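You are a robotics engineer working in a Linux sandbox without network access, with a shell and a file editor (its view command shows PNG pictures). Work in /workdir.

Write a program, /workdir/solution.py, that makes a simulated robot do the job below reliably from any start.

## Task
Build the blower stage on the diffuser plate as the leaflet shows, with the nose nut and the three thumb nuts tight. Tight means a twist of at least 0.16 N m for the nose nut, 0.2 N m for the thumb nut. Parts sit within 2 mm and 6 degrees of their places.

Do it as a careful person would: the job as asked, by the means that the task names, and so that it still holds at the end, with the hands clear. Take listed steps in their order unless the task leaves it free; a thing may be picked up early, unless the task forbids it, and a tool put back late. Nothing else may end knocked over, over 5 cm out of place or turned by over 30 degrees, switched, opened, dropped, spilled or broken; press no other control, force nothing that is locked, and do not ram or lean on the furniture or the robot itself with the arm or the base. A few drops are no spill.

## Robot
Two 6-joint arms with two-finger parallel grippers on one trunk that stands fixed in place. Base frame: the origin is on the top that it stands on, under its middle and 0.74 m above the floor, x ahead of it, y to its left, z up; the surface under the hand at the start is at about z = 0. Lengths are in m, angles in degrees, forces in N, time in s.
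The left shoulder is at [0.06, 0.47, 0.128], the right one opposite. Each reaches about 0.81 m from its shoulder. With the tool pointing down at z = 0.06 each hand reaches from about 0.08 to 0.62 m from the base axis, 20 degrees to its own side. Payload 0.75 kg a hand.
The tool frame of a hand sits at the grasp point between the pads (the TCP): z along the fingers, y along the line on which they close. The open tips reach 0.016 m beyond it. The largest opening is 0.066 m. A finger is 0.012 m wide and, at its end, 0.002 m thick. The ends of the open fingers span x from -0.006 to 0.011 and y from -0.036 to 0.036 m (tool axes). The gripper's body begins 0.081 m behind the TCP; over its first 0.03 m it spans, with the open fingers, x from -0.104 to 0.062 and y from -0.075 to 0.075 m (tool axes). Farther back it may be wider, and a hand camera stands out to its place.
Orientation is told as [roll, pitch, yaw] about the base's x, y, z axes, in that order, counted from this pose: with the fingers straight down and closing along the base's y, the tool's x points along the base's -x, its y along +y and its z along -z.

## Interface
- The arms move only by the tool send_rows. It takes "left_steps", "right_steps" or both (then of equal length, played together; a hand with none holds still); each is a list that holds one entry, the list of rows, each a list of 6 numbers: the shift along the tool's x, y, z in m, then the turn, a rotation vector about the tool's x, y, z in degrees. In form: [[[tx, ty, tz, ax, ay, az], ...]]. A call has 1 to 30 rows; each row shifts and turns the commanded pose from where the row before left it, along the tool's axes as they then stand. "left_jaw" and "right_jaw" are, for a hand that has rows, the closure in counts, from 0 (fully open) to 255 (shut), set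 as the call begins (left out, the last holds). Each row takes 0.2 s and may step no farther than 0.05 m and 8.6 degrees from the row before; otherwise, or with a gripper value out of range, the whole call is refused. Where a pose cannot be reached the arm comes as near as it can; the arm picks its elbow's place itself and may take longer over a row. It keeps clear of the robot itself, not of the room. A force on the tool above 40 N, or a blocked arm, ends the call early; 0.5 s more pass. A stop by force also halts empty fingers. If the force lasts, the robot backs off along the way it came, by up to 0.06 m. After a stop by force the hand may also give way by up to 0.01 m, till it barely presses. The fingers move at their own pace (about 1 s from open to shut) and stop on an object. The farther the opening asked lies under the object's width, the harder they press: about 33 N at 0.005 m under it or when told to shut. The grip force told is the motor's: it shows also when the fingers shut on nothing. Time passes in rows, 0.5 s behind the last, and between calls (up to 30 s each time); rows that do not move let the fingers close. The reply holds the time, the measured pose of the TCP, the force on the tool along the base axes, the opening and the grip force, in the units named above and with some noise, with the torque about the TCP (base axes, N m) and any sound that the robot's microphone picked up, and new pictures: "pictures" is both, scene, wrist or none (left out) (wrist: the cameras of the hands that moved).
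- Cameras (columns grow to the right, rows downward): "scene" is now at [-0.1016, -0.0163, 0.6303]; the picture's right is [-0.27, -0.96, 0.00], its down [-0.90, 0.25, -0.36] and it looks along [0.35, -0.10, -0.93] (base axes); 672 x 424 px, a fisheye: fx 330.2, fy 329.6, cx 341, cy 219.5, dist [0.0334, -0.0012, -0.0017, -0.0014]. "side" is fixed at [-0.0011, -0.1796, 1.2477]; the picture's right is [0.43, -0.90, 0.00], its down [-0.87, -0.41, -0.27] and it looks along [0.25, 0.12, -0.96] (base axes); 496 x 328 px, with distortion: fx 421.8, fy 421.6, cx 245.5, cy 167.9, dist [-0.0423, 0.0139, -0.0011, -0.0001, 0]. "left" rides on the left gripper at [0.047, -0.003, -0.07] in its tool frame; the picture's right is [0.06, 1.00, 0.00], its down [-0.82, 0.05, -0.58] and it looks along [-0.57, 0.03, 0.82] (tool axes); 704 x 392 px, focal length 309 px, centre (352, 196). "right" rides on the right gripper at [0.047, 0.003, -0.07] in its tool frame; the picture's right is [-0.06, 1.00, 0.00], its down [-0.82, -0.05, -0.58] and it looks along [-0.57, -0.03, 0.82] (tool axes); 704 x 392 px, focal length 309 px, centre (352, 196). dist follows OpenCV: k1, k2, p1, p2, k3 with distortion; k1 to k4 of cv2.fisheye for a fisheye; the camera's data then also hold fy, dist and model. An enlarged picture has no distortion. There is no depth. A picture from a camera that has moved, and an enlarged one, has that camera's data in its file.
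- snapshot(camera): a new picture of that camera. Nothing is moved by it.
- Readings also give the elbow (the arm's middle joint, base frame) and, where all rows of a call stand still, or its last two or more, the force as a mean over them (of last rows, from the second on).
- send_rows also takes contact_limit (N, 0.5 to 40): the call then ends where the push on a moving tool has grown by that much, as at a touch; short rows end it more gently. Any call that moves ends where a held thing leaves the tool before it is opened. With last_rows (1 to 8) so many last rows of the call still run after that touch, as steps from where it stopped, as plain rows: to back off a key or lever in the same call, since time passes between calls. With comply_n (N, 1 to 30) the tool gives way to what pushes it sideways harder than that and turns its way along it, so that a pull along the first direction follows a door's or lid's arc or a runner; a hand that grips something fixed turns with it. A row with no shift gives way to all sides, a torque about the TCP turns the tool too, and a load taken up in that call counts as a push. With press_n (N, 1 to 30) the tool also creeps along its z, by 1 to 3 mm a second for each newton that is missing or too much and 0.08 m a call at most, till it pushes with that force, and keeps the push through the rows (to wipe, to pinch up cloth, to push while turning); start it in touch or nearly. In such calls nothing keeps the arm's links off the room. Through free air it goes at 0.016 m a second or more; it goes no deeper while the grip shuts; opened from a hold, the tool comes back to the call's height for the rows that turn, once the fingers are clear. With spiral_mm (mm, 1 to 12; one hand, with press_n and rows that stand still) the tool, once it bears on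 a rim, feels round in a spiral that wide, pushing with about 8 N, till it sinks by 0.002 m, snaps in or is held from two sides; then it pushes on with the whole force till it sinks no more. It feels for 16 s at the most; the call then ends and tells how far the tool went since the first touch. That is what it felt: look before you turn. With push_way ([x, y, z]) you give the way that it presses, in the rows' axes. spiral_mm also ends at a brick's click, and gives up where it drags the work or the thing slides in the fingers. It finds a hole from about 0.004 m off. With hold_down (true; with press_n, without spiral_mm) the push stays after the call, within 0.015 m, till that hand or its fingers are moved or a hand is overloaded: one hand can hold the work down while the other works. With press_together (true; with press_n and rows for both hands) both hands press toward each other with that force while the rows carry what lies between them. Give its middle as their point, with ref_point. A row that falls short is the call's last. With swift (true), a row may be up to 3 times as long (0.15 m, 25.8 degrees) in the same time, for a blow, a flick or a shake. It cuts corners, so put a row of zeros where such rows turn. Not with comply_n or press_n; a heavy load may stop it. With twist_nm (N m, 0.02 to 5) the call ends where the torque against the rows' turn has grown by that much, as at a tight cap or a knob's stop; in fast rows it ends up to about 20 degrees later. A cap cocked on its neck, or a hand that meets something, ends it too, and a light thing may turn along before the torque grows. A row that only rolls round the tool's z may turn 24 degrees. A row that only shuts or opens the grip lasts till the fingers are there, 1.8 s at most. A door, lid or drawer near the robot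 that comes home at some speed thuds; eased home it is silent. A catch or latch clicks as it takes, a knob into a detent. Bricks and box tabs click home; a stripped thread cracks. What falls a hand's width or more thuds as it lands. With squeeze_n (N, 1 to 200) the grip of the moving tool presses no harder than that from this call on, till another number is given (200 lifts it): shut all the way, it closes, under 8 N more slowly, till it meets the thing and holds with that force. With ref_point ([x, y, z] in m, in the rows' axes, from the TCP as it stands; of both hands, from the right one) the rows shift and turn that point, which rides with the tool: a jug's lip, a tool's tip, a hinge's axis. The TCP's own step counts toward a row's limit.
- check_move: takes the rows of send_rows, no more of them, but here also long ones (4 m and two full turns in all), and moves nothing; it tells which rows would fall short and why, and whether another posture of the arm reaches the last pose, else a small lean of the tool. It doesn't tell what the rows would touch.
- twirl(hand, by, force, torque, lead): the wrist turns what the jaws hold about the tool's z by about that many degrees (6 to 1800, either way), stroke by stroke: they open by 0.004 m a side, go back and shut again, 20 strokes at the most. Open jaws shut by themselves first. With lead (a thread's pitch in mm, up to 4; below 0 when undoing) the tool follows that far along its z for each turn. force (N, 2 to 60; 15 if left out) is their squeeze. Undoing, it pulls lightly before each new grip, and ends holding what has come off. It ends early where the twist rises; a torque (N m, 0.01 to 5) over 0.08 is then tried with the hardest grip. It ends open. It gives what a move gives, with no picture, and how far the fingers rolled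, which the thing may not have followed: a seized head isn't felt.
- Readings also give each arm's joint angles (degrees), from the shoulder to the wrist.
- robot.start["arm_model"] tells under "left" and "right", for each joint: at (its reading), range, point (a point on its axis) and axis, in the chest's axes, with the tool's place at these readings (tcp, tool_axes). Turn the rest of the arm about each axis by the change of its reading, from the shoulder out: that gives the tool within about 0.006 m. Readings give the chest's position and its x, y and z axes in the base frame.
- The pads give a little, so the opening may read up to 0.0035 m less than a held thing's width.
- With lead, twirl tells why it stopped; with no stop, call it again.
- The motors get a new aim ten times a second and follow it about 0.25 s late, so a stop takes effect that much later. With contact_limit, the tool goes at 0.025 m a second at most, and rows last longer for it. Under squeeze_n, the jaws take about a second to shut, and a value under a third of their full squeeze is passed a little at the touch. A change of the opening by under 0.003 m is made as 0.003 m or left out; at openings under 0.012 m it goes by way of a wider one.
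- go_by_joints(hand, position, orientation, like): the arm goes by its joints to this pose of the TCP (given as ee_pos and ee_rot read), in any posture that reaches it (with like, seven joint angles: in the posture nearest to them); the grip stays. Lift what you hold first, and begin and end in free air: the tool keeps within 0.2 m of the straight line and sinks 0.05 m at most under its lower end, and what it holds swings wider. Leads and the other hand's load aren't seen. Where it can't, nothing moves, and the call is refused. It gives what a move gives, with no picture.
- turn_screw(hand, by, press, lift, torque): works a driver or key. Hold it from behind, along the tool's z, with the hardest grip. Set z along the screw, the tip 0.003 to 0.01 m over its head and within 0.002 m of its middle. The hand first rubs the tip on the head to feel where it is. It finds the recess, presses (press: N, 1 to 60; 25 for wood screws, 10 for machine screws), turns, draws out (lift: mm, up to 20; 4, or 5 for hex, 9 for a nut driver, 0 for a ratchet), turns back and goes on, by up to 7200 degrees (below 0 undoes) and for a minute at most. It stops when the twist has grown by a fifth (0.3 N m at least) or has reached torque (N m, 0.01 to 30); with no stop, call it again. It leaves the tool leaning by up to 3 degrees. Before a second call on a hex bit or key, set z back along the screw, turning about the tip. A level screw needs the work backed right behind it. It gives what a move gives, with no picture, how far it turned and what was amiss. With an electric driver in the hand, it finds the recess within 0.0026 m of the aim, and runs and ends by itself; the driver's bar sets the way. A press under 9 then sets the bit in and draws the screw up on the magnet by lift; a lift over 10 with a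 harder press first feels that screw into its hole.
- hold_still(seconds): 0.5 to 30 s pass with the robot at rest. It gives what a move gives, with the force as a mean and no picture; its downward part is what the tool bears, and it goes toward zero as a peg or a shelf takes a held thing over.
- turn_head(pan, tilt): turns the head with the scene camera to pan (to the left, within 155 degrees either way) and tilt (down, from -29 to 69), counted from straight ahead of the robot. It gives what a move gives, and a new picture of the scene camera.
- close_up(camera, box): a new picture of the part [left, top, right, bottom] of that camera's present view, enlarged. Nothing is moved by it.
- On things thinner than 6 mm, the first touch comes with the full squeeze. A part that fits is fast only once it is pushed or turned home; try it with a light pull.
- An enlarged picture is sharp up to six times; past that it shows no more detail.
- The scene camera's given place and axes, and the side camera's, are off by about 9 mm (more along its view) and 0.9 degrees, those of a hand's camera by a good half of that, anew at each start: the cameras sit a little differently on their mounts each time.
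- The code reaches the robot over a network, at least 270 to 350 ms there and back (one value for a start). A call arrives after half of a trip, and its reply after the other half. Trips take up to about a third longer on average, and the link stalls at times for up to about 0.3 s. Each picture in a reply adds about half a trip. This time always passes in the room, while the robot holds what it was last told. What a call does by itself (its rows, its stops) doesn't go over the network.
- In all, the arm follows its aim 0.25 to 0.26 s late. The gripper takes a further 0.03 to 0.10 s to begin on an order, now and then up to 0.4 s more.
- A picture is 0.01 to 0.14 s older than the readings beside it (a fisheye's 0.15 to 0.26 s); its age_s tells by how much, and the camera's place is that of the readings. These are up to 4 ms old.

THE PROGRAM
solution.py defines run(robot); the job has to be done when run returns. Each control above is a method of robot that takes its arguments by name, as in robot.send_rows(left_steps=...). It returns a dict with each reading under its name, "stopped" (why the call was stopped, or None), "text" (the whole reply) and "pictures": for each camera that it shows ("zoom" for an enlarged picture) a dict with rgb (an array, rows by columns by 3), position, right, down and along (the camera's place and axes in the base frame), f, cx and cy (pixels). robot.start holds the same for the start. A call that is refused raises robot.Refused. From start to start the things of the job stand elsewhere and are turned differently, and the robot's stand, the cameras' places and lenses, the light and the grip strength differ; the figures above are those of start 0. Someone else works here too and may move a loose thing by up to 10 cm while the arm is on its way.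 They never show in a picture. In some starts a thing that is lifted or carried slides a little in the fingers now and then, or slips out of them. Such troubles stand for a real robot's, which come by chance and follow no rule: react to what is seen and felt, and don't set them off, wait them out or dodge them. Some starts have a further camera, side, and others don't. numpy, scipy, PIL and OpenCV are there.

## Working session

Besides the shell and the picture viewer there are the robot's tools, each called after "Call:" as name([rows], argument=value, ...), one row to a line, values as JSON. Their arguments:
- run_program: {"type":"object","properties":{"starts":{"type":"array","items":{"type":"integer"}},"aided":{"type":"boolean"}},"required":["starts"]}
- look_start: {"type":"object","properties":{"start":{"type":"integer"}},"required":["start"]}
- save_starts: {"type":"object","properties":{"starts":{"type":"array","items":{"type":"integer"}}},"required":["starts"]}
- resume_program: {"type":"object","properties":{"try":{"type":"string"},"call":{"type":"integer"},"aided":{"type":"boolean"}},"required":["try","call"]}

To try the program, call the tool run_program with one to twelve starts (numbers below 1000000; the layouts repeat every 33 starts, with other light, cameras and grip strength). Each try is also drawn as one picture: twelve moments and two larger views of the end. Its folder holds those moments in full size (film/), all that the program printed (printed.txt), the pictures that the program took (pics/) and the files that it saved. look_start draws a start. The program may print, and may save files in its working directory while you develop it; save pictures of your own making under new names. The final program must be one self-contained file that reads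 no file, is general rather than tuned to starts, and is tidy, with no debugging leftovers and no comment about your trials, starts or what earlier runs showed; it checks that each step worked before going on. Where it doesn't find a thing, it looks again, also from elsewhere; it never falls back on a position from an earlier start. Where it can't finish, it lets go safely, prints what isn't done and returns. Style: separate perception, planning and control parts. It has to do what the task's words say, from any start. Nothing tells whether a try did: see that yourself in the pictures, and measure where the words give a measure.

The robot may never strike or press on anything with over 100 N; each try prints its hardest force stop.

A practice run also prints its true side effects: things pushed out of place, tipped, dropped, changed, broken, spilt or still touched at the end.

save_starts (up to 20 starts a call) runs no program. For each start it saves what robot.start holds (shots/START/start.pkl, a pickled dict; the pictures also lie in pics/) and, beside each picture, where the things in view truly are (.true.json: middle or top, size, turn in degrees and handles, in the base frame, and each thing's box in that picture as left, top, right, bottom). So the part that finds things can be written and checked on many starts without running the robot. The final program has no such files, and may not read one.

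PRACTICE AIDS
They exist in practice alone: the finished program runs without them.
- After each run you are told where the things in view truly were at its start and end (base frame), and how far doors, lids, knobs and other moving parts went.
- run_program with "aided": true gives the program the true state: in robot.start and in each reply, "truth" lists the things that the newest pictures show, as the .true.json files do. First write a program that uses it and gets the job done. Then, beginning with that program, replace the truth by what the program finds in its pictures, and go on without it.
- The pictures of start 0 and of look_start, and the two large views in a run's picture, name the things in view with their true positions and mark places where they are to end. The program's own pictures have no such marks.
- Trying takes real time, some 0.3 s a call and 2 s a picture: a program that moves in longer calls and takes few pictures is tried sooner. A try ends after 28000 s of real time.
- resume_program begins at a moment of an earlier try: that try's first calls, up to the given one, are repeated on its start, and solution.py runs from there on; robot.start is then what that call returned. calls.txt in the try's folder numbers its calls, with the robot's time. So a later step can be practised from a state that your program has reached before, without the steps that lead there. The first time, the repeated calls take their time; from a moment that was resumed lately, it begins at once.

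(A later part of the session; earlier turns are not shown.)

```bash
cd /workdir; cat src/d_see.py src/e_map.py
```

```text
# ======================================================================================
# Perception: pictures, and models laid over their edges.
# ======================================================================================

class View:
    """A picture together with the pose of its camera."""

    def __init__(self, picture, camera):
        self.rgb = np.ascontiguousarray(picture["rgb"], np.float32)
        self.camera = camera
        self.focal = np.array([picture["f"], picture.get("fy", picture["f"])])
        self.centre = np.array([picture["cx"], picture["cy"]]) - 0.5
        self.fisheye = picture["dist"] if picture.get("model") == "fisheye" else None
        self.size = np.array(self.rgb.shape[1::-1])
        self._tensors = {}

    def tones(self):
        return 16 * np.sqrt(self.rgb)

    @property
    def eye(self):
        return self.camera[:3, 3]

    def project(self, points):
        local = (np.asarray(points, float) - self.eye) @ self.camera[:3, :3]
        if self.fisheye is None:
            flat = local[..., :2] / np.maximum(local[..., 2:], 1e-3)
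        else:
            angle = np.arctan2(np.linalg.norm(local[..., :2], axis=-1), local[..., 2])
            bent = angle * (1 + sum(k * angle ** (2 * i + 2) for i, k in enumerate(self.fisheye)))
            flat = unit(local[..., :2]) * bent[..., None]
        return flat * self.focal + self.centre

    def ground(self, pixels, height):
        """Where the rays of these pixels meet a level plane. Not for a fisheye."""
        flat = (np.asarray(pixels, float) - self.centre) / self.focal
        rays = np.concatenate([flat, np.ones_like(flat[..., :1])], -1) @ self.camera[:3, :3].T
        return self.eye + rays * (height - self.eye[2]) / np.minimum(rays[..., 2:], -1e-3)

    def shows(self, pixels, margin=2):
        return np.all((pixels >= margin) & (pixels <= self.size - 1 - margin), axis=-1)

    def sample(self, image, pixels):
        pixels = pixels.astype(np.float32)
        return cv2.remap(image, pixels[..., 0], pixels[..., 1], cv2.INTER_LINEAR)

    def pixels_per_mm(self, point):
        local = (point - self.eye) @ self.camera[:3, :3]
        return self.focal[0] * MM / max(local[2], 0.02)

    def contrast(self, blur):
        """The products xx, xy and yy of the picture's slopes, summed over its colours."""
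        blur = round(blur * 2) / 2
        if blur not in self._tensors:
            smooth = cv2.GaussianBlur(self.tones, (0, 0), blur)
            x, y = cv2.Sobel(smooth, -1, 1, 0) * blur / 8, cv2.Sobel(smooth, -1, 0, 1) * blur / 8
            self._tensors[blur] = np.dstack([(x * x).sum(2), (x * y).sum(2), (y * y).sum(2)])
        return self._tensors[blur]

    def covered(self, bodies, margin=0.0, slack=0.0):
        """A mask of the pixels that these convex clouds hide, with a margin in pixels and a slack in m."""
        mask = np.zeros(self.rgb.shape[:2], np.uint8)
        for body in bodies:
            depths = (body - self.eye) @ self.camera[:3, 2] - 0.012
            ahead, behind = depths > 0, depths <= 0
            if not ahead.any():
                continue
            shares = depths[ahead, None] / (depths[ahead, None] - depths[behind])
            cut = body[ahead, None] + (body[behind] - body[ahead, None]) * shares[..., None]
            hull = cv2.convexHull(np.round(self.project(np.vstack([body[ahead], *cut]))).astype(np.int32))
            rim = margin + slack * self.focal[0] / max(depths.mean(), 0.1)
            cv2.fillConvexPoly(mask, hull, 1)
            cv2.polylines(mask, [hull], True, 1, max(1, round(2 * rim)))
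        return mask


def told_camera(picture):
    """A camera's pose in the base frame, as the robot tells it."""
    u, _, v = np.linalg.svd(np.c_[picture["right"], picture["down"], picture["along"]])
    return pose(u @ v, picture["position"])


def plate_outline():
    """The edges of the plate's bright top, which lies to the right of the way that each runs."""
    rim, ways = ring(PLATE_RADIUS, PLATE_TOP, 150)
    return joined([border(transform(pocket, POCKET_CORNERS), 2.5 * MM) for pocket in POCKETS]
                  + [ring(BORE_RADIUS, PLATE_TOP, 80), (rim, -ways)])


def profiles(view, image, points, ways, reach, hidden):
    """Cuts through the image across model edges, from their left to their right as seen from above.

    Gives the pixels of the points, the cuts' directions, the steps along them, the image's slope
    at each step, and which cuts are in free view.
    """
    pixels = view.project(points)
    along = unit(view.project(points + ways * 0.1 * MM) - pixels)
    across = np.c_[-along[:, 1], along[:, 0]]
    steps = np.arange(-reach - 3, reach + 3.1, 0.5)
    cuts = pixels[:, None] + across[:, None] * steps[None, :, None]
    values = sum(view.sample(image, cuts + along[:, None] * side) for side in (-1, 0, 1)) / 3
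    free = view.shows(cuts[:, 0]) & view.shows(cuts[:, -1])
    if hidden is not None:
        free &= view.sample(hidden, pixels[None])[0] == 0
    return pixels, across, steps, 2 * gaussian_filter1d(values, 1.6, axis=1, order=1), free


def peaks_of(strength, steps, reach):
    middle = strength[:, 1:-1]
    peaks = (middle >= strength[:, :-2]) & (middle > strength[:, 2:]) & (abs(steps[1:-1]) <= reach)
    return np.pad(peaks, ((0, 0), (1, 1)))


def peak_place(strength, steps, index):
    index = np.clip(index, 1, len(steps) - 2)
    before, top, after = (strength[np.arange(len(index)), index + k] for k in (-1, 0, 1))
    return steps[index] + 0.25 * np.clip((before - after) / np.minimum(before - 2 * top + after, -1e-6), -1, 1)


def solve_edges(misfit, unknowns, spread, scale):
    """Robust Gauss-Newton steps under a prior about zero. Gives the unknowns and their covariance."""
    prior = np.diag(1 / spread ** 2)
    for _ in range(3):
        errors = misfit(unknowns)
        slopes = np.stack([(misfit(unknowns + step) - errors) / 1e-5 for step in np.eye(len(spread)) * 1e-5], 1)
        weights = 1 / (1 + (errors / scale) ** 2) ** 2 / (2.5 * scale) ** 2
        covariance = np.linalg.inv(slopes.T @ (slopes * weights[:, None]) + prior)
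        unknowns = unknowns - covariance @ (slopes.T @ (weights * errors) + prior @ unknowns)
    return unknowns, covariance


def fit_camera(view, doubt, blockers=()):
    """Corrects a view's camera pose by the plate's edges, which may lie up to doubt pixels off.

    Gives the covariance of the pose, or None if the plate is not made out.
    """
    points, ways = plate_outline()
    grey = view.rgb.mean(2)
    hidden = view.covered(blockers, 3)
    start, unknowns = view.camera, np.zeros(7)
    spread = np.r_[[20 * MM] * 3, [3 * DEG] * 3, 0.5]
    for reach in [r for r in (16, 11, 7, 4.5) if r <= doubt] + [3, 2, 2]:
        pixels, across, steps, slope, free = profiles(view, grey, points, ways, reach, hidden)
        peaks = peaks_of(slope, steps, reach) & (slope > np.maximum(4, 0.4 * slope.max(1))[:, None])
        found = free & peaks.any(1)
        if found.sum() < 60:
            view.camera = start
            return None
        last = len(steps) - 1 - np.argmax(peaks[:, ::-1], 1)
        edges = pixels + across * peak_place(slope, steps, last)[:, None]

        def misfit(values):
            view.camera = nudged(start, values[:6])
            return ((view.project(points[found]) - edges[found]) * across[found]).sum(1) - values[6]

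        unknowns, covariance = solve_edges(misfit, unknowns, spread, max(0.35, reach / 4))
        errors = misfit(unknowns)
    if (abs(errors) < 0.6).sum() < max(60, 0.45 * free.sum()):
        view.camera = start
        return None
    return covariance[:6, :6]


def search_plate(view, middle, half_width, turn):
    """Looks for the pattern of pockets near a point, and turned up to an angle. Gives the plate's pose."""
    count = round(half_width / MM) + 100
    offsets = np.arange(-count, count + 1) * MM
    grid = np.stack(np.broadcast_arrays(middle[0] + offsets[None], middle[1] + offsets[:, None], PLATE_TOP), -1)
    pixels = view.project(grid)
    valid = view.shows(pixels).astype(np.float32)
    bright = np.clip((view.sample(view.rgb.mean(2), pixels) - 110) / 50, -1, 1) * valid
    bright -= valid * cv2.blur(bright, (25, 25)) / np.maximum(cv2.blur(valid, (25, 25)), 0.1)
    best = None
    for yaw in np.arange(-turn, turn + 1e-6, 2 * DEG):
        pattern = np.ones((201, 201), np.float32)
        for pocket in POCKETS:
            outline = transform(pose(rot_z(yaw)) @ pocket, POCKET_CORNERS)[:, :2] / MM + 100
            cv2.fillPoly(pattern, [np.round(outline * 16).astype(np.int32)], -1, shift=4)
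        cv2.circle(pattern, (100, 100), round(BORE_RADIUS / MM), -1, -1)
        scores = cv2.matchTemplate(bright, pattern - cv2.blur(pattern, (25, 25)), cv2.TM_CCORR)
        _, score, _, (column, row) = cv2.minMaxLoc(scores)
        if best is None or score > best[0]:
            best = score, pose(rot_z(yaw), grid[row + 100, column + 100] * [1, 1, 0])
    return best[1]


def free_edges(view, shape, frame, hidden):
    """The edges of a shape that the view should show: their points and ways, in the shape's frame."""
    points, ways = shape.edges(transform(inverse(frame), view.eye))
    pixels = view.project(transform(frame, points))
    free = view.shows(pixels, 5)
    if hidden is not None:
        free &= view.sample(hidden, pixels[None])[0] == 0
    return points[free], ways[free]


def slide_over(view, shape, frame, axes, span, hidden):
    """Slides a shape along two axes to where its edges lie best on the picture's. Gives a score and the pose."""
    points, ways = free_edges(view, shape, frame, hidden)
    if len(points) < 25:
        return 0.0, frame
    points, ways = transform(frame, points), ways @ frame[:3, :3].T
    pixels = view.project(points)
    along = unit(view.project(points + ways * 0.1 * MM) - pixels)
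    scale = view.pixels_per_mm(frame[:3, 3])
    step = max(0.35 * MM, 1.2 * MM / scale, span / 14)
    shifts = np.stack(np.meshgrid(*[np.arange(-round(span / step), round(span / step) + 1) * step] * 2), -1)
    shifts = shifts.reshape(-1, 2)
    slopes = np.stack([(view.project(points + axis * MM) - pixels) / MM for axis in axes])
    tensor = view.sample(view.contrast(max(1.0, 0.45 * step / MM * scale)), pixels + np.tensordot(shifts, slopes, 1))
    x, y = along.T
    across = np.sqrt(np.maximum(tensor[..., 0] * y * y - 2 * tensor[..., 1] * x * y + tensor[..., 2] * x * x, 0))
    aside = np.sqrt(np.maximum(tensor[..., 0] + tensor[..., 2] - across ** 2, 0))
    clean = np.maximum(across - 1.5 * aside, 0)
    scores = (clean / (clean + 5)).mean(1)
    return scores.max(), shifted(frame, shifts[scores.argmax()] @ np.array(axes))


class Fit:
    """A shape laid over a picture: its pose, the share of its edges that were found, and how sure the pose is."""

    def __init__(self, frame, share=0.0, sigma=None):
        self.frame, self.share = frame, share
        self.sigma = np.full(6, np.inf) if sigma is None else sigma


def fit_shape(view, shape, frame, pivot, spread, hidden, expected=None):
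    """Draws a shape onto the picture's edges.

    It may shift along and turn about the pivot's axes; spread tells how far from the expected pose.
    """
    expected = frame if expected is None else expected
    arm = inverse(pivot) @ expected
    unknowns = step_between(pivot, frame @ inverse(arm))
    scale = view.pixels_per_mm(frame[:3, 3])
    tight = max(1.5, 0.22 * scale)
    for reach in (max(3.0, 0.9 * scale), max(2.5, 0.5 * scale), max(2.0, 0.35 * scale), tight):
        points, ways = free_edges(view, shape, frame, hidden)
        if len(points) < 25:
            return Fit(frame)
        pixels, across, steps, slope, free = profiles(view, view.tones, transform(frame, points),
                                                      ways @ frame[:3, :3].T, reach, None)
        strength = np.linalg.norm(slope, axis=2)
        peaks = peaks_of(strength, steps, reach) & (strength > 3)
        found = free & peaks.any(1)
        if found.sum() < 15:
            return Fit(frame)
        best = np.argmax(peaks * np.sqrt(strength) * np.exp(-0.5 * (steps / (0.6 * reach)) ** 2), 1)
        edges = pixels + across * peak_place(strength, steps, best)[:, None]

        def misfit(values):
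            seen = view.project(transform(nudged(pivot, values) @ arm, points[found]))
            return ((seen - edges[found]) * across[found]).sum(1)

        unknowns, covariance = solve_edges(misfit, unknowns, np.asarray(spread), reach / 3)
        frame = nudged(pivot, unknowns) @ arm
    share = (abs(misfit(unknowns)) < 0.5 * tight).sum() / len(points)
    return Fit(frame, share, np.sqrt(np.diag(covariance)))


def refit_resting(view, kind, frame, hidden, span=4 * MM, turn=0.0):
    """Fits a part that rests near a known pose, turned about the vertical by an angle at most."""
    middle = transform(frame, UP * kind.shape.height / 2)
    tries = []
    for angle in np.linspace(-turn, turn, 1 + 2 * math.ceil(turn / (60 * MM / kind.shape.radius * DEG))):
        turned = pose(rot_z(angle), middle) @ pose(None, -middle) @ frame
        tries.append(slide_over(view, kind.shape, turned, np.eye(3)[:2], span, hidden))
    spread = [5 * MM, 5 * MM, 0.7 * MM, 0.3 * DEG, 0.3 * DEG, 10 * DEG]
    fits = [fit_shape(view, kind.shape, start, pose(None, start[:3, 3]), spread, hidden)
            for _, start in sorted(tries, key=lambda entry: -entry[0])[:2]]
    return max(fits, key=lambda fit: fit.share)


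def fit_held(view, kind, tool, opening, expected):
    """Fits the part between the fingers. It may have slid along them, or swung about their closing line."""
    hidden = view.covered(fingers(tool, opening), 0.6 * view.pixels_per_mm(tool[:3, 3]))
    pivot = nudged(tool, np.r_[TIPS, 0, 0, 0])
    arm = inverse(pivot) @ expected
    spread = [4 * MM, 0.7 * MM, 4 * MM, 1.5 * DEG, 8 * DEG, 2 * DEG]
    tries = [slide_over(view, kind.shape, pivot @ pose(rot_y(swing * DEG)) @ arm, tool[:3, [0, 2]].T, 5 * MM, hidden)
             for swing in (0, -3, 3, -7, 7, -12, 12, -18, 18)]
    starts = [expected] + [start for _, start in sorted(tries, key=lambda entry: -entry[0])[:3]]
    return max((fit_shape(view, kind.shape, start, pivot, spread, hidden, expected) for start in starts),
               key=lambda fit: fit.share)



# ======================================================================================
# Perception: the map of the bench.
# ======================================================================================

class Part:
    """A part at rest, and the pixels per mm of the picture that told its pose."""

    def __init__(self, kind, frame, detail=0.0):
        self.kind, self.frame, self.detail = kind, frame, detail

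    @property
    def middle(self):
        return transform(self.frame, UP * self.kind.shape.height / 2)

    def bodies(self):
        shape = self.kind.shape
        return [transform(self.frame, tier) for tier in (shape.tiers if tilt_of(self.frame) < 20 * DEG else [shape.hull])]


def greenness(logs):
    return logs[..., 1] - 0.6 * logs[..., 0] - 0.4 * logs[..., 2]


def mat_coloured(logs):
    return (greenness(logs) > 0.09) & (logs.argmax(-1) == 1) & (abs(logs[..., 0] - logs[..., 2]) < 0.3)


def find_mat(view):
    """The outline of the mat that covers the bench, or None."""
    xs, ys = np.arange(-0.6, 0.7, 4 * MM), np.arange(-0.9, 0.9, 4 * MM)
    pixels = view.project(np.stack(np.broadcast_arrays(xs[None], ys[:, None], 0.0), -1))
    green = mat_coloured(np.log(view.sample(cv2.GaussianBlur(view.rgb, (0, 0), 1), pixels) + 6))
    green = cv2.morphologyEx(green.astype(np.uint8), cv2.MORPH_OPEN, np.ones((7, 7)))
    patches = [patch for patch in cv2.findContours(green, cv2.RETR_EXTERNAL, cv2.CHAIN_APPROX_SIMPLE)[0]
               if cv2.contourArea(patch) > 1500]
    if not patches:
        return None
    corners = cv2.boxPoints(cv2.minAreaRect(np.vstack(patches)))
    return np.c_[corners * 4 * MM + [xs[0], ys[0]], np.zeros(4)]


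def find_leaflet(view):
    """The pose of the middle of the leaflet's foot, with x pointing behind it, or None."""
    xs, ys = np.arange(0.11, 0.42, 2 * MM), np.arange(-0.6, 0.6, 2 * MM)
    pixels = view.project(np.stack(np.broadcast_arrays(xs[None], ys[:, None], 0.0), -1))
    darkest = view.sample(view.rgb.min(2), pixels)
    white = (darkest > (np.median(darkest[:, :25]) + np.percentile(darkest, 95)) / 2).astype(np.uint8)
    white &= 1 - view.sample(view.covered([circle(PLATE_RADIUS, PLATE_TOP, 24)], 2), pixels)
    count, labels, stats, _ = cv2.connectedComponentsWithStats(white)
    if count < 2:
        return None
    sheet = labels == 1 + np.argmax(stats[1:, cv2.CC_STAT_AREA])
    front = np.c_[xs[sheet.argmax(1)], ys][sheet.any(1)]
    best = np.zeros(len(front), bool)
    for yaw in np.arange(-30, 30, 0.5) * DEG:
        depths = front @ heading(yaw)[:2]
        near = abs(depths[:, None] - depths[::5]) < 3 * MM
        if near.sum(0).max() > best.sum():
            best, turn = near[:, near.sum(0).argmax()], yaw
    ends = front[best][[0, -1]]
    if abs(np.linalg.norm(ends[1] - ends[0]) - LEAFLET_WIDTH) > 0.04:
        return None
    return pose(rot_z(turn), [*ends.mean(0), 0])


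def outside(view, pieces, frame, pixels):
    """How many pixels each of these lies outside of a shape's silhouette."""
    distances = []
    for piece in pieces:
        projected = view.project(transform(frame, piece))
        corners = projected[cv2.convexHull(projected.astype(np.float32), returnPoints=False)[:, 0]]
        normals = unit(np.roll(corners, -1, 0) - corners)[:, ::-1] * [1, -1]
        distances.append((pixels @ normals.T - (corners * normals).sum(1)).max(1))
    return np.min(distances, 0)


def fit_silhouette(view, kind, attitude, outline, centre):
    """Lays a resting part over the outline of a patch. Gives its pose, and the misfit in pixels."""
    shape = kind.shape
    middle = transform(attitude, shape.pieces[0].mean(0))
    spot = view.ground(centre, middle[2]) * [1, 1, 0]

    def frame_of(values):
        return pose(rot_z(values[2]), spot + [values[0], values[1], 0]) @ pose(None, -middle * [1, 1, 0]) @ attitude

    def misfit(values):
        return outside(view, shape.pieces, frame_of(values), outline) - values[3]

    def cost(values):
        return math.sqrt(np.mean(np.minimum(misfit(values) ** 2, (2 * scale) ** 2)) + 0.3 * values[3] ** 2)

    scale = 1 + 0.02 * shape.radius / MM * view.pixels_per_mm(spot)
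    period = 120 if kind is SHROUD else 360 if kind is VANE or tilt_of(attitude) > 0 else 1
    starts = sorted((np.array([0, 0, yaw * DEG, 0.0]) for yaw in range(0, period, 15)),
                    key=lambda values: np.abs(misfit(values)).mean())
    fits = []
    for values in starts[:4]:
        spread = np.array([0.05, 0.05, 20 if period > 1 else 1e-4, 0.3])
        for width in (3 * scale, scale):
            values = solve_edges(misfit, values, spread, width)[0]
        fits.append(values)
    best = min(fits, key=cost)
    return frame_of(best), cost(best) / scale


def colour_masks(view, hidden):
    """Masks of the warm, the blue and the grey things on the mat, and how much lighter than the mat each pixel is."""
    logs = np.log(cv2.GaussianBlur(view.rgb, (0, 0), 0.7) + 6)
    mat = mat_coloured(logs) & (hidden == 0)
    if mat.sum() < 2000:
        return None
    logs -= np.median(logs[mat], 0)
    pale = -greenness(logs) / np.median(greenness(np.log(view.rgb[mat] + 6)))
    warm, blue = logs[..., 0] - logs[..., 2] > 0.42, logs[..., 2] - logs[..., 0] > 0.36
    return logs, {"warm": warm, "blue": blue, "grey": (pale > 0.62) & ~warm & ~blue}


def colour_name(family, logs):
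    """What a patch of one of the three families is made of, told from its colours against the mat's."""
    if family == "warm":
        red, green, blue = np.median(logs, 0)
        return "brass" if red - green < 0.5 else "orange" if green - blue > 0.2 else "red"
    if family == "grey":
        return "bright" if np.percentile(logs[:, 0], 70) > 0.15 else "dark"
    return family


def find_parts(view, hidden):
    """The parts that a picture shows on the mat, and a mask of all that is not mat."""
    masks = colour_masks(view, hidden)
    if masks is None:
        return [], np.ones_like(hidden)
    logs, masks = masks
    blind = np.pad(hidden[1:-1, 1:-1], 1, constant_values=1)
    found, taken = [], np.zeros_like(hidden)
    for family, mask in masks.items():
        mask = cv2.morphologyEx((mask & (blind == 0)).astype(np.uint8), cv2.MORPH_OPEN, np.ones((2, 2)))
        mask = cv2.morphologyEx(mask, cv2.MORPH_CLOSE, np.ones((3, 3)))
        fringe = cv2.dilate(blind, np.ones((5, 5)))
        for contour in cv2.findContours(mask, cv2.RETR_EXTERNAL, cv2.CHAIN_APPROX_NONE)[0]:
            hull = cv2.convexHull(contour)
            centre = contour[:, 0].mean(0)
            spot = view.ground(centre, 0.01)
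            detail = view.pixels_per_mm(spot)
            if cv2.contourArea(hull) < 90 * detail ** 2 or cv2.contourArea(hull) < 25:
                continue
            patch = cv2.fillPoly(np.zeros_like(mask), [contour if family == "blue" else hull], 1)
            taken |= patch
            blind = blind | cv2.dilate(patch, np.ones((3, 3)))
            outline = cv2.findContours(patch, cv2.RETR_EXTERNAL, cv2.CHAIN_APPROX_NONE)[0][0][:, 0]
            free = fringe[outline[:, 1], outline[:, 0]] == 0
            if free.mean() < (0.8 if family == "grey" else 0.65) or detail < 0.55 or unit(view.eye - spot)[2] < 0.5:
                continue
            colour = colour_name(family, logs[(patch & mask) > 0])
            outline = outline[free][::1 + free.sum() // 120].astype(float)
            fits = [(misfit * (1 if kind.colour == colour else 1.6) * (1.25 if index and kind is not NOSE_NUT else 1),
                     kind, frame)
                    for kind in KINDS if kind.colour == colour or family == "grey" and kind.colour in ("dark", "bright")
                    for index, attitude in enumerate(kind.attitudes)
                    if 0.15 < cv2.contourArea(hull) / (kind.shape.radius / MM * detail) ** 2 < 9
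                    for frame, misfit in [fit_silhouette(view, kind, attitude, outline, centre)]]
            if fits:
                misfit, kind, frame = min(fits, key=lambda fit: fit[0])
                part = Part(kind, frame, detail * free.mean() ** 3)
                part.misfit, part.free, part.fits = misfit, free.mean(), fits
                found.append(part)
    return found, taken


class Bench:
    """What is known to stand where."""

    def __init__(self, base, mat, leaflet):
        self.base, self.mat, self.leaflet = base, mat, leaflet
        self.loose, self.seated = [], []

    def robot_bodies(self):
        return [transform(self.base, body) for body in ROBOT_FEET]

    def fixed_bodies(self):
        return (PLATE_BODIES + [transform(self.leaflet, slab) for slab in LEAFLET_SLABS]
                + [body for part in self.seated for body in part.bodies()])

    def on_mat(self, points, margin):
        outline = self.mat[:, :2].astype(np.float32)
        return np.array([cv2.pointPolygonTest(outline, (x, y), True) > margin for x, y in points[:, :2]])

    def hidden(self, view, hand):
        """A mask of the pixels in which the mat can't be seen."""
        return (view.covered(hand, 5) | view.covered(self.fixed_bodies(), 1, 2 * MM)
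                | view.covered(self.robot_bodies(), 1, 4 * MM) | (1 - view.covered([self.mat])))
```

```bash
cd /workdir; cat src/g_plan.py src/h_ctrl.py
```

```text
# ======================================================================================
# Planning: free room, paths, and where to look from.
# ======================================================================================

class Relief:
    """The height of whatever stands on the bench, widened by each of three margins."""

    CORNER, SIZE = np.array([-0.65, -0.95]), np.array([1300, 1900])
    TIGHT, ROOMY, WIDE = range(3)
    MARGINS = (1.2, 5, 14)

    def __init__(self, bench, without=None):
        things = bench.fixed_bodies() + [body for part in bench.loose if part is not without for body in part.bodies()]
        bodies = [(body, 1.0) for body in things] + [(body, 0.0) for body in bench.robot_bodies()]
        self.heights = np.zeros((3, *self.SIZE[::-1]), np.int16)
        for body, share in sorted(bodies, key=lambda entry: entry[0][:, 2].max()):
            outline = cv2.convexHull(np.round((body[:, :2] - self.CORNER) / MM).astype(np.int32))
            top = math.ceil(body[:, 2].max() / MM - 0.2)
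            for layer, margin in zip(self.heights, self.MARGINS):
                cv2.fillConvexPoly(layer, outline, top)
                cv2.polylines(layer, [outline], True, top, max(1, round(2 * margin * share)))

    def height(self, points, margin):
        cells = np.clip(np.round((points[..., :2] - self.CORNER) / MM).astype(int), 0, self.SIZE - 1)
        return self.heights[margin, cells[..., 1], cells[..., 0]] * MM

    def gap(self, points, margin):
        """How far the lowest of these points stays above what is under it."""
        return (points[..., 2] - self.height(points, margin)).min()

    def admits(self, tool, opening, margin):
        """Whether the hand can stand at a pose next to things."""
        return (self.gap(transform(tool, finger_cloud(opening)), margin) > 0.9 * MM
                and self.gap(transform(tool, HAND_CLOUD), margin + 1) > (4 + 6 * margin) * MM)


def comfortable(joints):
    """Whether a posture keeps away from the joints' ends and from the wrist's dead point."""
    return (joints is not None and 19 * DEG < joints[2] < 166 * DEG and abs(joints[3]) < 110 * DEG
            and 25 * DEG < joints[4] < 119 * DEG and abs(joints[5]) < 166 * DEG)


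def backed(model, joints, rise):
    """The posture in which the shoulder alone has raised the tool by some height."""
    joints, goal = joints.copy(), model.tool(joints)[2, 3] + rise
    for _ in range(3):
        joints[1] -= (goal - model.tool(joints)[2, 3]) / max(np.linalg.norm(forward(joints)[:2, 3]), 0.15)
    return joints


def above(model, joints, rise):
    """The posture some height above another: straight up where the arm reaches that."""
    if rise <= 0:
        return joints
    straight = model.joints(raised(model.tool(joints), rise))
    return straight if comfortable(straight) else backed(model, joints, rise)


def withdrawn(model, joints, distance):
    """The posture from which the tool comes along its fingers to another."""
    straight = model.joints(nudged(model.tool(joints), [0, 0, -distance, 0, 0, 0]))
    return straight if comfortable(straight) else above(model, joints, distance)


def between(first, second, pace=0.015):
    """The postures on the way from one to another."""
    travel = np.linalg.norm(forward(first)[:3, 3] - forward(second)[:3, 3]) + 0.12 * abs(second - first).max()
    return [blend(first, second, share) for share in np.linspace(0, 1, 2 + int(travel / pace))]


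def find_path(relief, model, start, goal, opening, load=None):
    """Waypoints that lead up from one posture, across, and down to another. The load is a cloud in the tool frame."""
    cloud = np.vstack([HAND_CLOUD, finger_cloud(opening)[::3]] + ([] if load is None else [load]))

    def free(first, second):
        for joints in between(first, second):
            _, elbow, wrist = model.links(joints)
            if (relief.gap(transform(model.tool(joints), cloud), Relief.WIDE) < 16 * MM
                    or relief.gap(np.linspace(elbow, wrist, 12)[4:], Relief.WIDE) < 45 * MM):
                return False
        return True

    def lifted(joints, height):
        return above(model, joints, height - transform(model.tool(joints), cloud)[:, 2].min())

    def drawn_in(joints, height):
        shoulder, elbow = shoulder_and_elbow(0.3, height + 0.1)
        return np.array([joints[0], shoulder, elbow, 0, math.pi - shoulder - elbow, joints[5]])

    for detour in (False, True):
        for height in (0.0, 0.05, 0.075, 0.11, 0.14, 0.18, 0.24):
            ends = lifted(start, height), lifted(goal, height)
            stops = [ends[0], *(drawn_in(end, height) for end in ends if detour), ends[1]]
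            if all(free(a, b) for a, b in zip(stops, stops[1:])):
                stops = [start, *stops, goal]
                return [b for a, b in zip(stops, stops[1:]) if abs(b - a).max() > 1e-6]
    return None


def bearing(model, point):
    """The direction from an arm's shoulder to a point."""
    return math.atan2(point[1] - model.base[1, 3], point[0] - model.base[0, 3])


def looking_at(model, point, distance, turn, lean, row=-0.3):
    """The posture in which the hand's camera has a point above the fingertips in its picture, or None."""
    tool = tool_down(np.zeros(3), bearing(model, point) + turn, lean)
    camera = tool @ model.mount
    joints = model.joints(shifted(tool, point - camera[:3, :3] @ unit(np.array([0, row, 1])) * distance - camera[:3, 3]))
    return joints if comfortable(joints) and joints[2] > 25 * DEG else None


def in_free_air(relief, model, joints, room):
    tool = model.tool(joints)
    cloud = transform(tool, np.vstack([HAND_CLOUD, finger_cloud(FULL_OPENING)[::3]]))
    return relief.gap(cloud, Relief.WIDE) > room and np.linalg.norm(tool[:2, 3] - model.base[:2, 3]) > 0.19


def plate_postures(relief, model, count):
    """Postures that show the plate to the hand's camera and differ as much as they can."""
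    choices = [looking_at(model, UP * PLATE_TOP, distance, turn * DEG, lean * DEG, row)
               for lean in (0, -20, 20, -35) for turn in (0, 45, -45, 90, -90, 135, -135)
               for distance in (0.24, 0.28) for row in (-0.3, -0.1)]
    choices = [joints for joints in choices if joints is not None and in_free_air(relief, model, joints, 0.045)]
    chosen, weights = choices[:1], np.array([2, 1, 1, 1.5, 1.5, 0.7])
    while 0 < len(chosen) < count:
        chosen.append(max(choices, key=lambda a: min(np.linalg.norm((a - b) * weights) for b in chosen)))
    return chosen[:1] + sorted(chosen[1:], key=lambda joints: joints[5])


class Survey:
    """Picks postures from which the hand cameras see the places that have not been seen yet."""

    def __init__(self, bench, relief):
        grid = np.mgrid[-0.04:0.66:0.02, -0.78:0.79:0.02].reshape(2, -1).T
        in_reach = np.hypot(grid[:, 0] - 0.06, abs(grid[:, 1]) - 0.47) < 0.68
        places = transform(bench.base, np.c_[grid, np.zeros(len(grid))][in_reach])
        self.places = places[relief.height(places, Relief.ROOMY) == 0]
        self.relief, self.wanted = relief, np.ones(len(self.places))

    def shown(self, camera, tool):
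        """Which places a camera shows well enough, with room around them for a part."""
        view = View(HAND_CAMERA, camera)
        pixels, rays = view.project(self.places), view.eye - self.places
        good = view.shows(pixels, 28) & (np.linalg.norm(rays, axis=1) < 0.5) & (unit(rays)[:, 2] > 0.62)
        good &= view.sample(view.covered(fingers(tool, FULL_OPENING), 24), pixels[None])[0] == 0
        steps = self.places[good, None] + rays[good, None] * np.linspace(0.02, 0.6, 16)[:, None]
        good[good] = (steps[..., 2] > self.relief.height(steps, Relief.WIDE)).all(1)
        return good

    def note(self, camera, tool):
        self.wanted[self.shown(camera, tool)] *= 0.03

    def choices(self, model):
        """Postures from which an arm may look, and the places that each shows."""
        postures = [model.joints(tool_down(model.base[:3, 3] * [1, 1, 0] + heading(way) * reach + UP * 0.24,
                                           way + turn * DEG, lean * DEG))
                    for way in np.arange(-110, 111, 20) * DEG for reach in (0.21, 0.3, 0.39, 0.47)
                    for turn in (0, -70, 70, -140, 140) for lean in (15, -10)]
        return [(joints, self.shown(model.camera(joints), model.tool(joints))) for joints in postures
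                if comfortable(joints) and in_free_air(self.relief, model, joints, 0.04)]

# ======================================================================================
# Control: one arm, moved by its joints and corrected by its readings.
# ======================================================================================

ROW_SHIFT, ROW_TURN = 0.045, 8.0 * DEG
SHOULDER, WRIST = [1], [3, 4, 5]
SHOULDER_STIFFNESS = 300.0


def trail(joints, ways):
    """How far the soft joints stand from their command after moving these ways (-1, 0 or 1)."""
    wrist = arm_frames(joints)[1]
    reach, forearm = math.hypot(wrist[0], wrist[1]), math.sin(joints[1] + joints[2])
    sag = np.array([0, 2.7 * reach, 0.48 * forearm, 0, 0, 0])
    friction = np.array([0.15, 0.15 + 2.0 * reach, 0.7, 0.22, 0.22, 0.22])
    return np.radians(sag - ways * friction)


class Arm:
    """Moves one arm. Poses that go in and out are true poses in the plate's frame."""

    def __init__(self, robot, side):
        self.robot, self.side = robot, side
        start = robot.start
        self.signs = np.array([-1, 1, 1, -1, 1, -1]) if side == "left" else np.ones(6)
        self.shoulder = pose(None, np.add(start["chest position"], start["arm_model"][side]["point"][1]))
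        self.model = ArmModel(side, self.shoulder)
        self.parking = backward(tool_down([0.19, 0.03 if side == "left" else -0.03, 0.12], 0))
        self.mounts = []
        self._note(start)
        self.aim = forward(self.joints)

    def _note(self, reply):
        angles = Rotation.from_euler("xyz", reply[self.side + "_ee_rot"], degrees=True)
        told = pose(angles.as_matrix() @ FINGERS_DOWN, reply[self.side + "_ee_pos"])
        joints = backward(inverse(self.shoulder) @ told)
        if joints is None:
            joints = np.radians(np.delete(reply[self.side + "_joint angles"], 2)) * self.signs
        self.joints, self.opening, self.reply = joints, reply[self.side + "_opening"], reply
        if self.side in reply.get("pictures", {}):
            seat = inverse(told) @ told_camera(reply["pictures"][self.side])
            self.mounts.append(step_between(self.model.rough_mount, seat))

    @property
    def tool(self):
        return self.model.tool(self.joints)

    def anchor(self, joints):
        """Sets the command to a known posture. Tells whether the robot took it."""
        told = self.shoulder @ forward(joints)
        angles = Rotation.from_matrix(told[:3, :3] @ FINGERS_DOWN).as_euler("xyz", degrees=True)
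        try:
            self._note(self.robot.go_by_joints(hand=self.side, position=told[:3, 3].tolist(),
                                               orientation=angles.tolist(),
                                               like=np.insert(np.degrees(joints * self.signs), 2, 0).tolist()))
        except self.robot.Refused:
            return False
        self.aim = forward(self.joints if self.reply["stopped"] else joints)
        return not self.reply["stopped"]

    def _send(self, rows, **options):
        """Sends rows. A call that ends early leaves the command unknown, so it is then set anew."""
        self._note(self.robot.send_rows(**{self.side + "_steps": [rows]}, **options))
        reason = self.reply["stopped"] or ("it fell short" if "out of reach" in self.reply["text"] else None)
        if reason:
            self._note(self.robot.hold_still(seconds=0.5))
            self.aim = forward(self.joints)
            any(self.anchor(backed(self.model, self.resting(), rise)) for rise in (0, 0.004, 0.015))
            raise Trouble(f"the {self.side} arm was stopped: {reason}")

    def command(self, commands, rest=2, pictures=None, **options):
        """Sends joint commands, one a row, and rows that stand still after them."""
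        rows = []
        for joints in commands:
            goal = forward(joints)
            while True:
                step = step_between(self.aim, goal)
                pieces = math.ceil(max(np.linalg.norm(step[:3]) / ROW_SHIFT,
                                       np.linalg.norm(step[3:]) / ROW_TURN, 1))
                row = np.r_[(step[:3] / pieces).round(4), (step[3:] / pieces / DEG).round(2)]
                self.aim = nudged(self.aim, np.r_[row[:3], row[3:] * DEG])
                rows.append(row.tolist())
                if pieces == 1:
                    break
        rows += [[0.0] * 6] * rest
        while rows:
            chunk, rows = rows[:30], rows[30:]
            self._send(chunk, **options, **({"pictures": pictures} if pictures and not rows else {}))

    def follow(self, waypoints, pace=0.04, pause=True, **options):
        """Goes through joint waypoints, at so many metres a row, leading the joints by their trail."""
        commands, here = [], self.joints
        lead = here - backward(self.aim)
        for there in waypoints:
            commands += commands[-1:] if pause else []
            step = step_between(forward(here), forward(there))
            count = math.ceil(max(np.linalg.norm(step[:3]) / pace, abs(there - here).max() / (7 * DEG), 1))
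            before = here
            for row in range(1, count + 1):
                joints = blend(here, there, row / count)
                moving = abs(joints - before) > 0.03 * DEG / count
                lead = np.where(moving, trail(joints, np.sign(joints - before)), lead)
                commands.append(joints - lead)
                before = joints
            here = there
        self.command(commands, **options)

    def reach(self, tool):
        joints = self.model.joints(tool)
        if joints is None:
            raise Trouble(f"a pose is out of the {self.side} arm's reach")
        return joints

    def lever(self):
        """How far the tool stands out from the shoulder."""
        return np.linalg.norm(forward(self.joints)[:2, 3])

    def resting(self):
        """The command at which no joint is driven against its friction."""
        return self.joints - trail(self.joints, np.zeros(6))

    def solve(self, held, goal, free):
        """Changes the free joints so as to bring a held frame to the goal's place and heading."""
        def miss(joints):
            frame = self.model.tool(joints) @ held
            turn = rotvec(frame[:3, :3] @ goal[:3, :3].T)[2]
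            return np.r_[frame[:3, 3] - goal[:3, 3], turn * 20 * MM][[2] if free == SHOULDER else slice(4)]

        joints = self.joints.copy()
        for _ in range(3):
            errors = miss(joints)
            slopes = np.stack([(miss(joints + step) - errors) / 1e-5 for step in np.eye(6)[free] * 1e-5], 1)
            joints[free] -= np.linalg.lstsq(slopes, errors, rcond=None)[0]
        return joints

    def line_up(self, held, goal, tolerance):
        """Trims the wrist till the shoulder alone would bring a held frame to the goal."""
        limits = np.array([1, 1, 4]) * tolerance / HAND
        command, lead = self.resting(), np.full(3, 0.12 * DEG)
        for _ in range(12):
            before = self.joints[3:]
            errors = self.solve(held, goal, SHOULDER + WRIST)[3:] - before
            off = abs(errors) > limits
            if not off.any():
                return
            if abs(errors).max() > 8 * DEG:
                raise Trouble(f"the {self.side} arm is not where it was sent")
            command[3:] = before + off * (errors + np.sign(errors) * lead)
            self.command([command], rest=0)
            lead = np.where(off & (abs(self.joints[3:] - before) < 0.1 * DEG), lead + 0.08 * DEG, 0.12 * DEG)

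    def sink(self, held, height, slack, force):
        """Lowers a held frame by the shoulder alone, to within some slack of a height or till it bears a force.

        Gives the height reached.
        """
        command, overdrive = self.resting(), -np.inf
        limit = force * self.lever() / SHOULDER_STIFFNESS
        for attempt in range(12):
            frame = self.tool @ held
            if frame[2, 3] < height + slack or overdrive > limit:
                break
            edge = trail(self.joints, np.ones(6))[1]
            wanted = self.solve(held, raised(frame, height - frame[2, 3]), SHOULDER)[1] - edge
            first = command.copy()
            first[1] = max(command[1], self.joints[1] - edge)
            command[1] = wanted if attempt == 0 else first[1] + np.clip(wanted - first[1], 0.17 * DEG, 0.35 * DEG)
            count = max(1, math.ceil((command[1] - first[1]) / (0.65 * DEG)))
            self.command([first + (command - first) * (row + 1) / count for row in range(count)], rest=0)
            overdrive = command[1] - (self.joints[1] - edge)
        return (self.tool @ held)[2, 3]

    def slide(self, goal, pace=0.015, **options):
        """Moves the tool along a straight line."""
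        start = self.tool
        step = step_between(start, goal)
        count = max(1, math.ceil(np.linalg.norm(step[:3]) / 0.03))
        self.follow([self.reach(nudged(start, step * (k + 1) / count)) for k in range(count)], pace, False, **options)

    def jaws(self, opening, rest=1, **options):
        counts = round(255 * (1 - np.clip(opening / FULL_OPENING, 0, 1)))
        self.command([], rest=rest, **{self.side + "_jaw": counts}, **options)

    def view(self, box=None):
        """A picture of the hand's camera, or an enlarged part of it, and the joints that it was taken at."""
        if box is None:
            picture = self.robot.snapshot(camera=self.side)["pictures"][self.side]
        else:
            picture = self.robot.close_up(camera=self.side, box=[int(b) for b in box])["pictures"]["zoom"]
        return self.view_of(picture)

    def view_of(self, picture):
        seat = nudged(self.model.rough_mount, np.mean(self.mounts, 0))
        joints = backward(inverse(self.shoulder) @ told_camera(picture) @ inverse(seat))
        view = View(picture, self.model.camera(self.joints if joints is None else joints))
        view.joints = self.joints if joints is None else joints
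        return view
```

```bash
cd /workdir; cat dev/devlib.py dev/s1.py dev/kept.py; cat /tmp/a.py; cat build.sh
```

```text
import pickle
np.set_printoptions(precision=3, suppress=True, linewidth=200)
class Log:
    def __init__(s, robot):
        s.r = robot; s.start = robot.start; s.Refused = robot.Refused; s.log = [('start', {}, s.strip(robot.start))]
    def strip(s, r):
        d = dict(r); d['pictures'] = {c: {k: v for k, v in p.items() if k != 'rgb'} for c, p in r.get('pictures', {}).items()}
        return d
    def __getattr__(s, name):
        def f(**k):
            r = getattr(s.r, name)(**k)
            s.log.append((name, k, s.strip(r)))
            return r
        return f
    def save(s): pickle.dump(s.log, open('log.pkl', 'wb'))
KEPT = []
def keep(tag, view, **more):
    KEPT.append(dict(tag=tag, rgb=view.rgb.astype(np.uint8), camera=view.camera, f=view.focal[0], fy=view.focal[1], cx=view.centre[0] + .5, cy=view.centre[1] + .5,
                     dist=view.fisheye, model=None if view.fisheye is None else 'fisheye', joints=getattr(view, 'joints', None), **more))
def save_kept(): pickle.dump(KEPT, open('kept.pkl', 'wb'))


def run(robot):
    robot = Log(robot)
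    try: main(robot)
    finally: robot.save(); save_kept()
def main(robot):
    arms = [Arm(robot, h) for h in ('left', 'right')]
    for a in arms: print(a.anchor(a.parking), end=' ')
    pic = robot.turn_head(pan=0, tilt=62)['pictures']['scene']
    v = View(pic, told_camera(pic)); P = search_plate(v, [0.3, 0], 0.25, 18 * DEG); c = v.project(P[:3, 3] + UP * .05)
    zoom = robot.close_up(camera='scene', box=[int(c[0] - 80), int(c[1] - 80), int(c[0] + 80), int(c[1] + 80)])['pictures']['zoom']
    z = View(zoom, inverse(P) @ told_camera(zoom)); cov = fit_camera(z, 16)
    base = z.camera @ inverse(told_camera(zoom)); v.camera = base @ v.camera; keep('scene', v); L = find_leaflet(v)
    flat = inverse(pose(rot_z(-yaw_of(base)), inverse(base)[:3, 3] * [1, 1, 0]))
    print('plate', inverse(flat)[:3, 3], cov is not None, 'leaflet', None if L is None else (L[:2, 3], round(yaw_of(L) / DEG, 1)))
    B = Bench(flat, pose(None, [.19, 0, 0]) if L is None else L); R = Relief(B); S = Survey(B, R); C = []
    def shot(a, q, tag):
        a.follow(find_path(R, a.model, a.joints, q, FULL_OPENING), pictures='wrist', rest=2); v = a.view_of(a.reply['pictures'][a.side])
        keep(tag, v, side=a.side, truth=a.reply.get('truth'), opening=a.opening); return v
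    for a in arms:
        a.model = ArmModel(a.side, flat @ a.shoulder); out = []
        for q in plate_postures(R, a.model, 7):
            v = shot(a, q, 'plate'); c0 = v.camera; n = len(a.model.sightings)
            if n < 3: v.camera = inverse(search_plate(v, [0, 0], 0.05, 10 * DEG)) @ v.camera
            cov = fit_camera(v, 16 if n < 4 else 11, fingers(a.model.tool(v.joints), a.opening))
            out.append(round(float(np.linalg.norm(transform(v.camera @ inverse(c0), UP * .05) - UP * .05)) / MM, 1) if cov is not None else 'X')
            if cov is not None: a.model.learn(v.joints, v.camera, cov)
        print(a.side, out)
        for q, _, _ in a.model.sightings: S.note(a.model.camera(q), a.model.tool(q))
        KEPT.append(dict(tag='model', side=a.side, unknowns=a.model.unknowns, rough=a.model.rough_base, base=flat, mounts=a.mounts, leaflet=B.leaflet))
        C = S.choices(a.model)
        for n in range(6):
            q, s = max(C, key=lambda c: S.wanted[c[1]].sum()); v = shot(a, q, 'survey'); S.note(v.camera, a.tool)
        a.follow(find_path(R, a.model, a.joints, a.parking, FULL_OPENING))
import sys,glob,pickle
for f in sorted(glob.glob('/workdir/src/*.py')): exec(compile(open(f).read(),f,'exec'))
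sys.path.insert(0,'/workdir'); from mont import montage
np.set_printoptions(precision=3, suppress=True, linewidth=200)
def kept(run): return pickle.load(open(glob.glob(f'/workdir/runs/{run}*/kept.pkl')[0] if '/' not in run else run+'/kept.pkl','rb'))
def viewof(k):
    v=View(k,k['camera'].copy()); v.joints=k.get('joints'); return v
def bgr(k): return np.ascontiguousarray((k['rgb'] if isinstance(k,dict) else k.rgb.astype(np.uint8))[:,:,::-1])
def dots(im,uv,col=(0,0,255),r=1.0):
    for u in np.asarray(uv).reshape(-1,2):
        if abs(u).max()<5000: cv2.circle(im,(int(u[0]*16),int(u[1]*16)),int(16*r),col,-1,cv2.LINE_AA,4)
    return im
def sheet(ims,cols,scale=1.0,out='/workdir/v/a.png'):
    h=max(i.shape[0] for i in ims); w=max(i.shape[1] for i in ims); rows=-(-len(ims)//cols)
    S=np.zeros((rows*h,cols*w,3),np.uint8)
    for n,i in enumerate(ims): S[n//cols*h:n//cols*h+i.shape[0],n%cols*w:n%cols*w+i.shape[1]]=i
    cv2.imwrite(out,cv2.resize(S,None,fx=scale,fy=scale,interpolation=cv2.INTER_AREA if scale<1 else cv2.INTER_CUBIC))
def label(im,t): cv2.putText(im,str(t),(3,14),0,.5,(0,255,255),1,cv2.LINE_AA); return im
def overlay(v,kind,T,im=None,hidden=None,col=(0,0,255)):
    im=bgr(v) if im is None else im
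    P,W=free_edges(v,kind.shape,T,hidden); return dots(im,v.project(transform(T,P)),col,.8)
KN={k.name:k for k in KINDS}
def runlog(run): return pickle.load(open(glob.glob(f'/workdir/runs/{run}*/log.pkl')[0],'rb'))
def told(r,h): return pose(Rotation.from_euler('xyz',r[h+'_ee_rot'],degrees=True).as_matrix()@FINGERS_DOWN,np.array(r[h+'_ee_pos'])-[0.06,.47 if h=='left' else -.47,.128])
def replay(run,h):
    aim=None; out=[]
    for i,(n,k,r) in enumerate(runlog(run)):
        if n=='go_by_joints' and k['hand']==h: aim=told({h+'_ee_pos':k['position'],h+'_ee_rot':k['orientation']},h)
        if n=='send_rows' and h+'_steps' in k:
            for row in k[h+'_steps'][0]: aim=nudged(aim,np.r_[row[:3],np.radians(row[3:])])
            out.append((i,r['clock'],len(k[h+'_steps'][0]),backward(aim),backward(told(r,h)),r))
    return out
def survey(run):
    """views with final calibration"""
    K=kept(run); M={}
    for k in K:
        if k['tag']=='model':
            m=ArmModel(k['side'],k['rough']); m._adopt(k['unknowns']); M[k['side']]=m; B=Bench(k['base'],find_mat(viewof(K[0])),k['leaflet'])
    B.base=pose(rot_z(math.atan2(*(M['left'].base-M['right'].base)[:2,3]*[-1,1])),(M['left'].base+M['right'].base)[:3,3]*[.5,.5,0])@pose(None,[-.06,0,0])
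    V=[]
    for k in K:
        if k['tag'] in('plate','survey'):
            v=viewof(k); v.camera=M[k['side']].camera(k['joints']); v.tool=M[k['side']].tool(k['joints']); v.k=k; v.model=M[k['side']]; V.append(v)
    return B,M,V
exec(open('/workdir/dev/kept.py').read())
import time
PL=pickle.load(open('dev/plates.pkl','rb')); st={}; odd=[]
for s in (5,13,18,25):
    B,M,V=survey(f'026_start{s}'); P=np.r_[np.round(np.array(PL[s][0])[:2],2),0]; T={}
    print(s,B.mat[:,:2].round(3).tolist(),inverse(B.base)[:3,3])
    for v in V:
        for t in v.k['truth']: T[tuple(t['centre'])]=t
    t0=time.time()
    for v in V:
        hid=B.hidden(v,fingers(v.tool,.066)); F,tk=find_parts(v,hid)
        for p in F:
            c=p.middle+P; t=min(T.values(),key=lambda t:np.linalg.norm(t['centre']-c)); d=np.linalg.norm((t['centre']-c)[:2])/MM
            ok=d<14 and t['name'].endswith(p.kind.name); dy=wrap(yaw_of(p.frame)-t['yaw']*DEG)/DEG if p.kind is VANE else 0
            if ok and tilt_of(p.frame)<.1 or p.kind in(NOSE_NUT,THUMB_NUT): st.setdefault(p.kind.name,[]).append((p.misfit,d if ok else 0,abs(wrap(dy,180)),abs(dy)>90))
            if not(ok and tilt_of(p.frame)<.1 or p.kind in(NOSE_NUT,THUMB_NUT)) or p.misfit>.8 or abs(wrap(dy,180))>10:
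                im=bgr(v).copy(); im[hid>0]//=2
                for pc in p.kind.shape.pieces: cv2.polylines(im,[cv2.convexHull((v.project(transform(p.frame,pc))*16).astype(np.int32))],True,(0,0,255),1,cv2.LINE_AA,4)
                u=v.project(p.middle); r=int(max(25,p.kind.shape.radius/MM*1.3*v.pixels_per_mm(p.middle)))
                odd.append(label(cv2.resize(cv2.getRectSubPix(im,(2*r,2*r),tuple(u)),(200,200)),f'{p.kind.name[:8]} {p.misfit:.2f} {p.free:.2f} {tilt_of(p.frame)/DEG:.0f}'))
    print((time.time()-t0)/len(V))
for n,e in st.items(): print(n,len(e),np.percentile(np.array(e,float),[50,90,100],axis=0).T.round(2).tolist(),np.mean(e,0)[3])
print(len(odd)); sheet(odd[:54],9)
#!/bin/bash
# ./build.sh [dev files...]  -> solution.py
cd /workdir; cat src/*.py "$@" > solution.py; python3 -m py_compile solution.py
```

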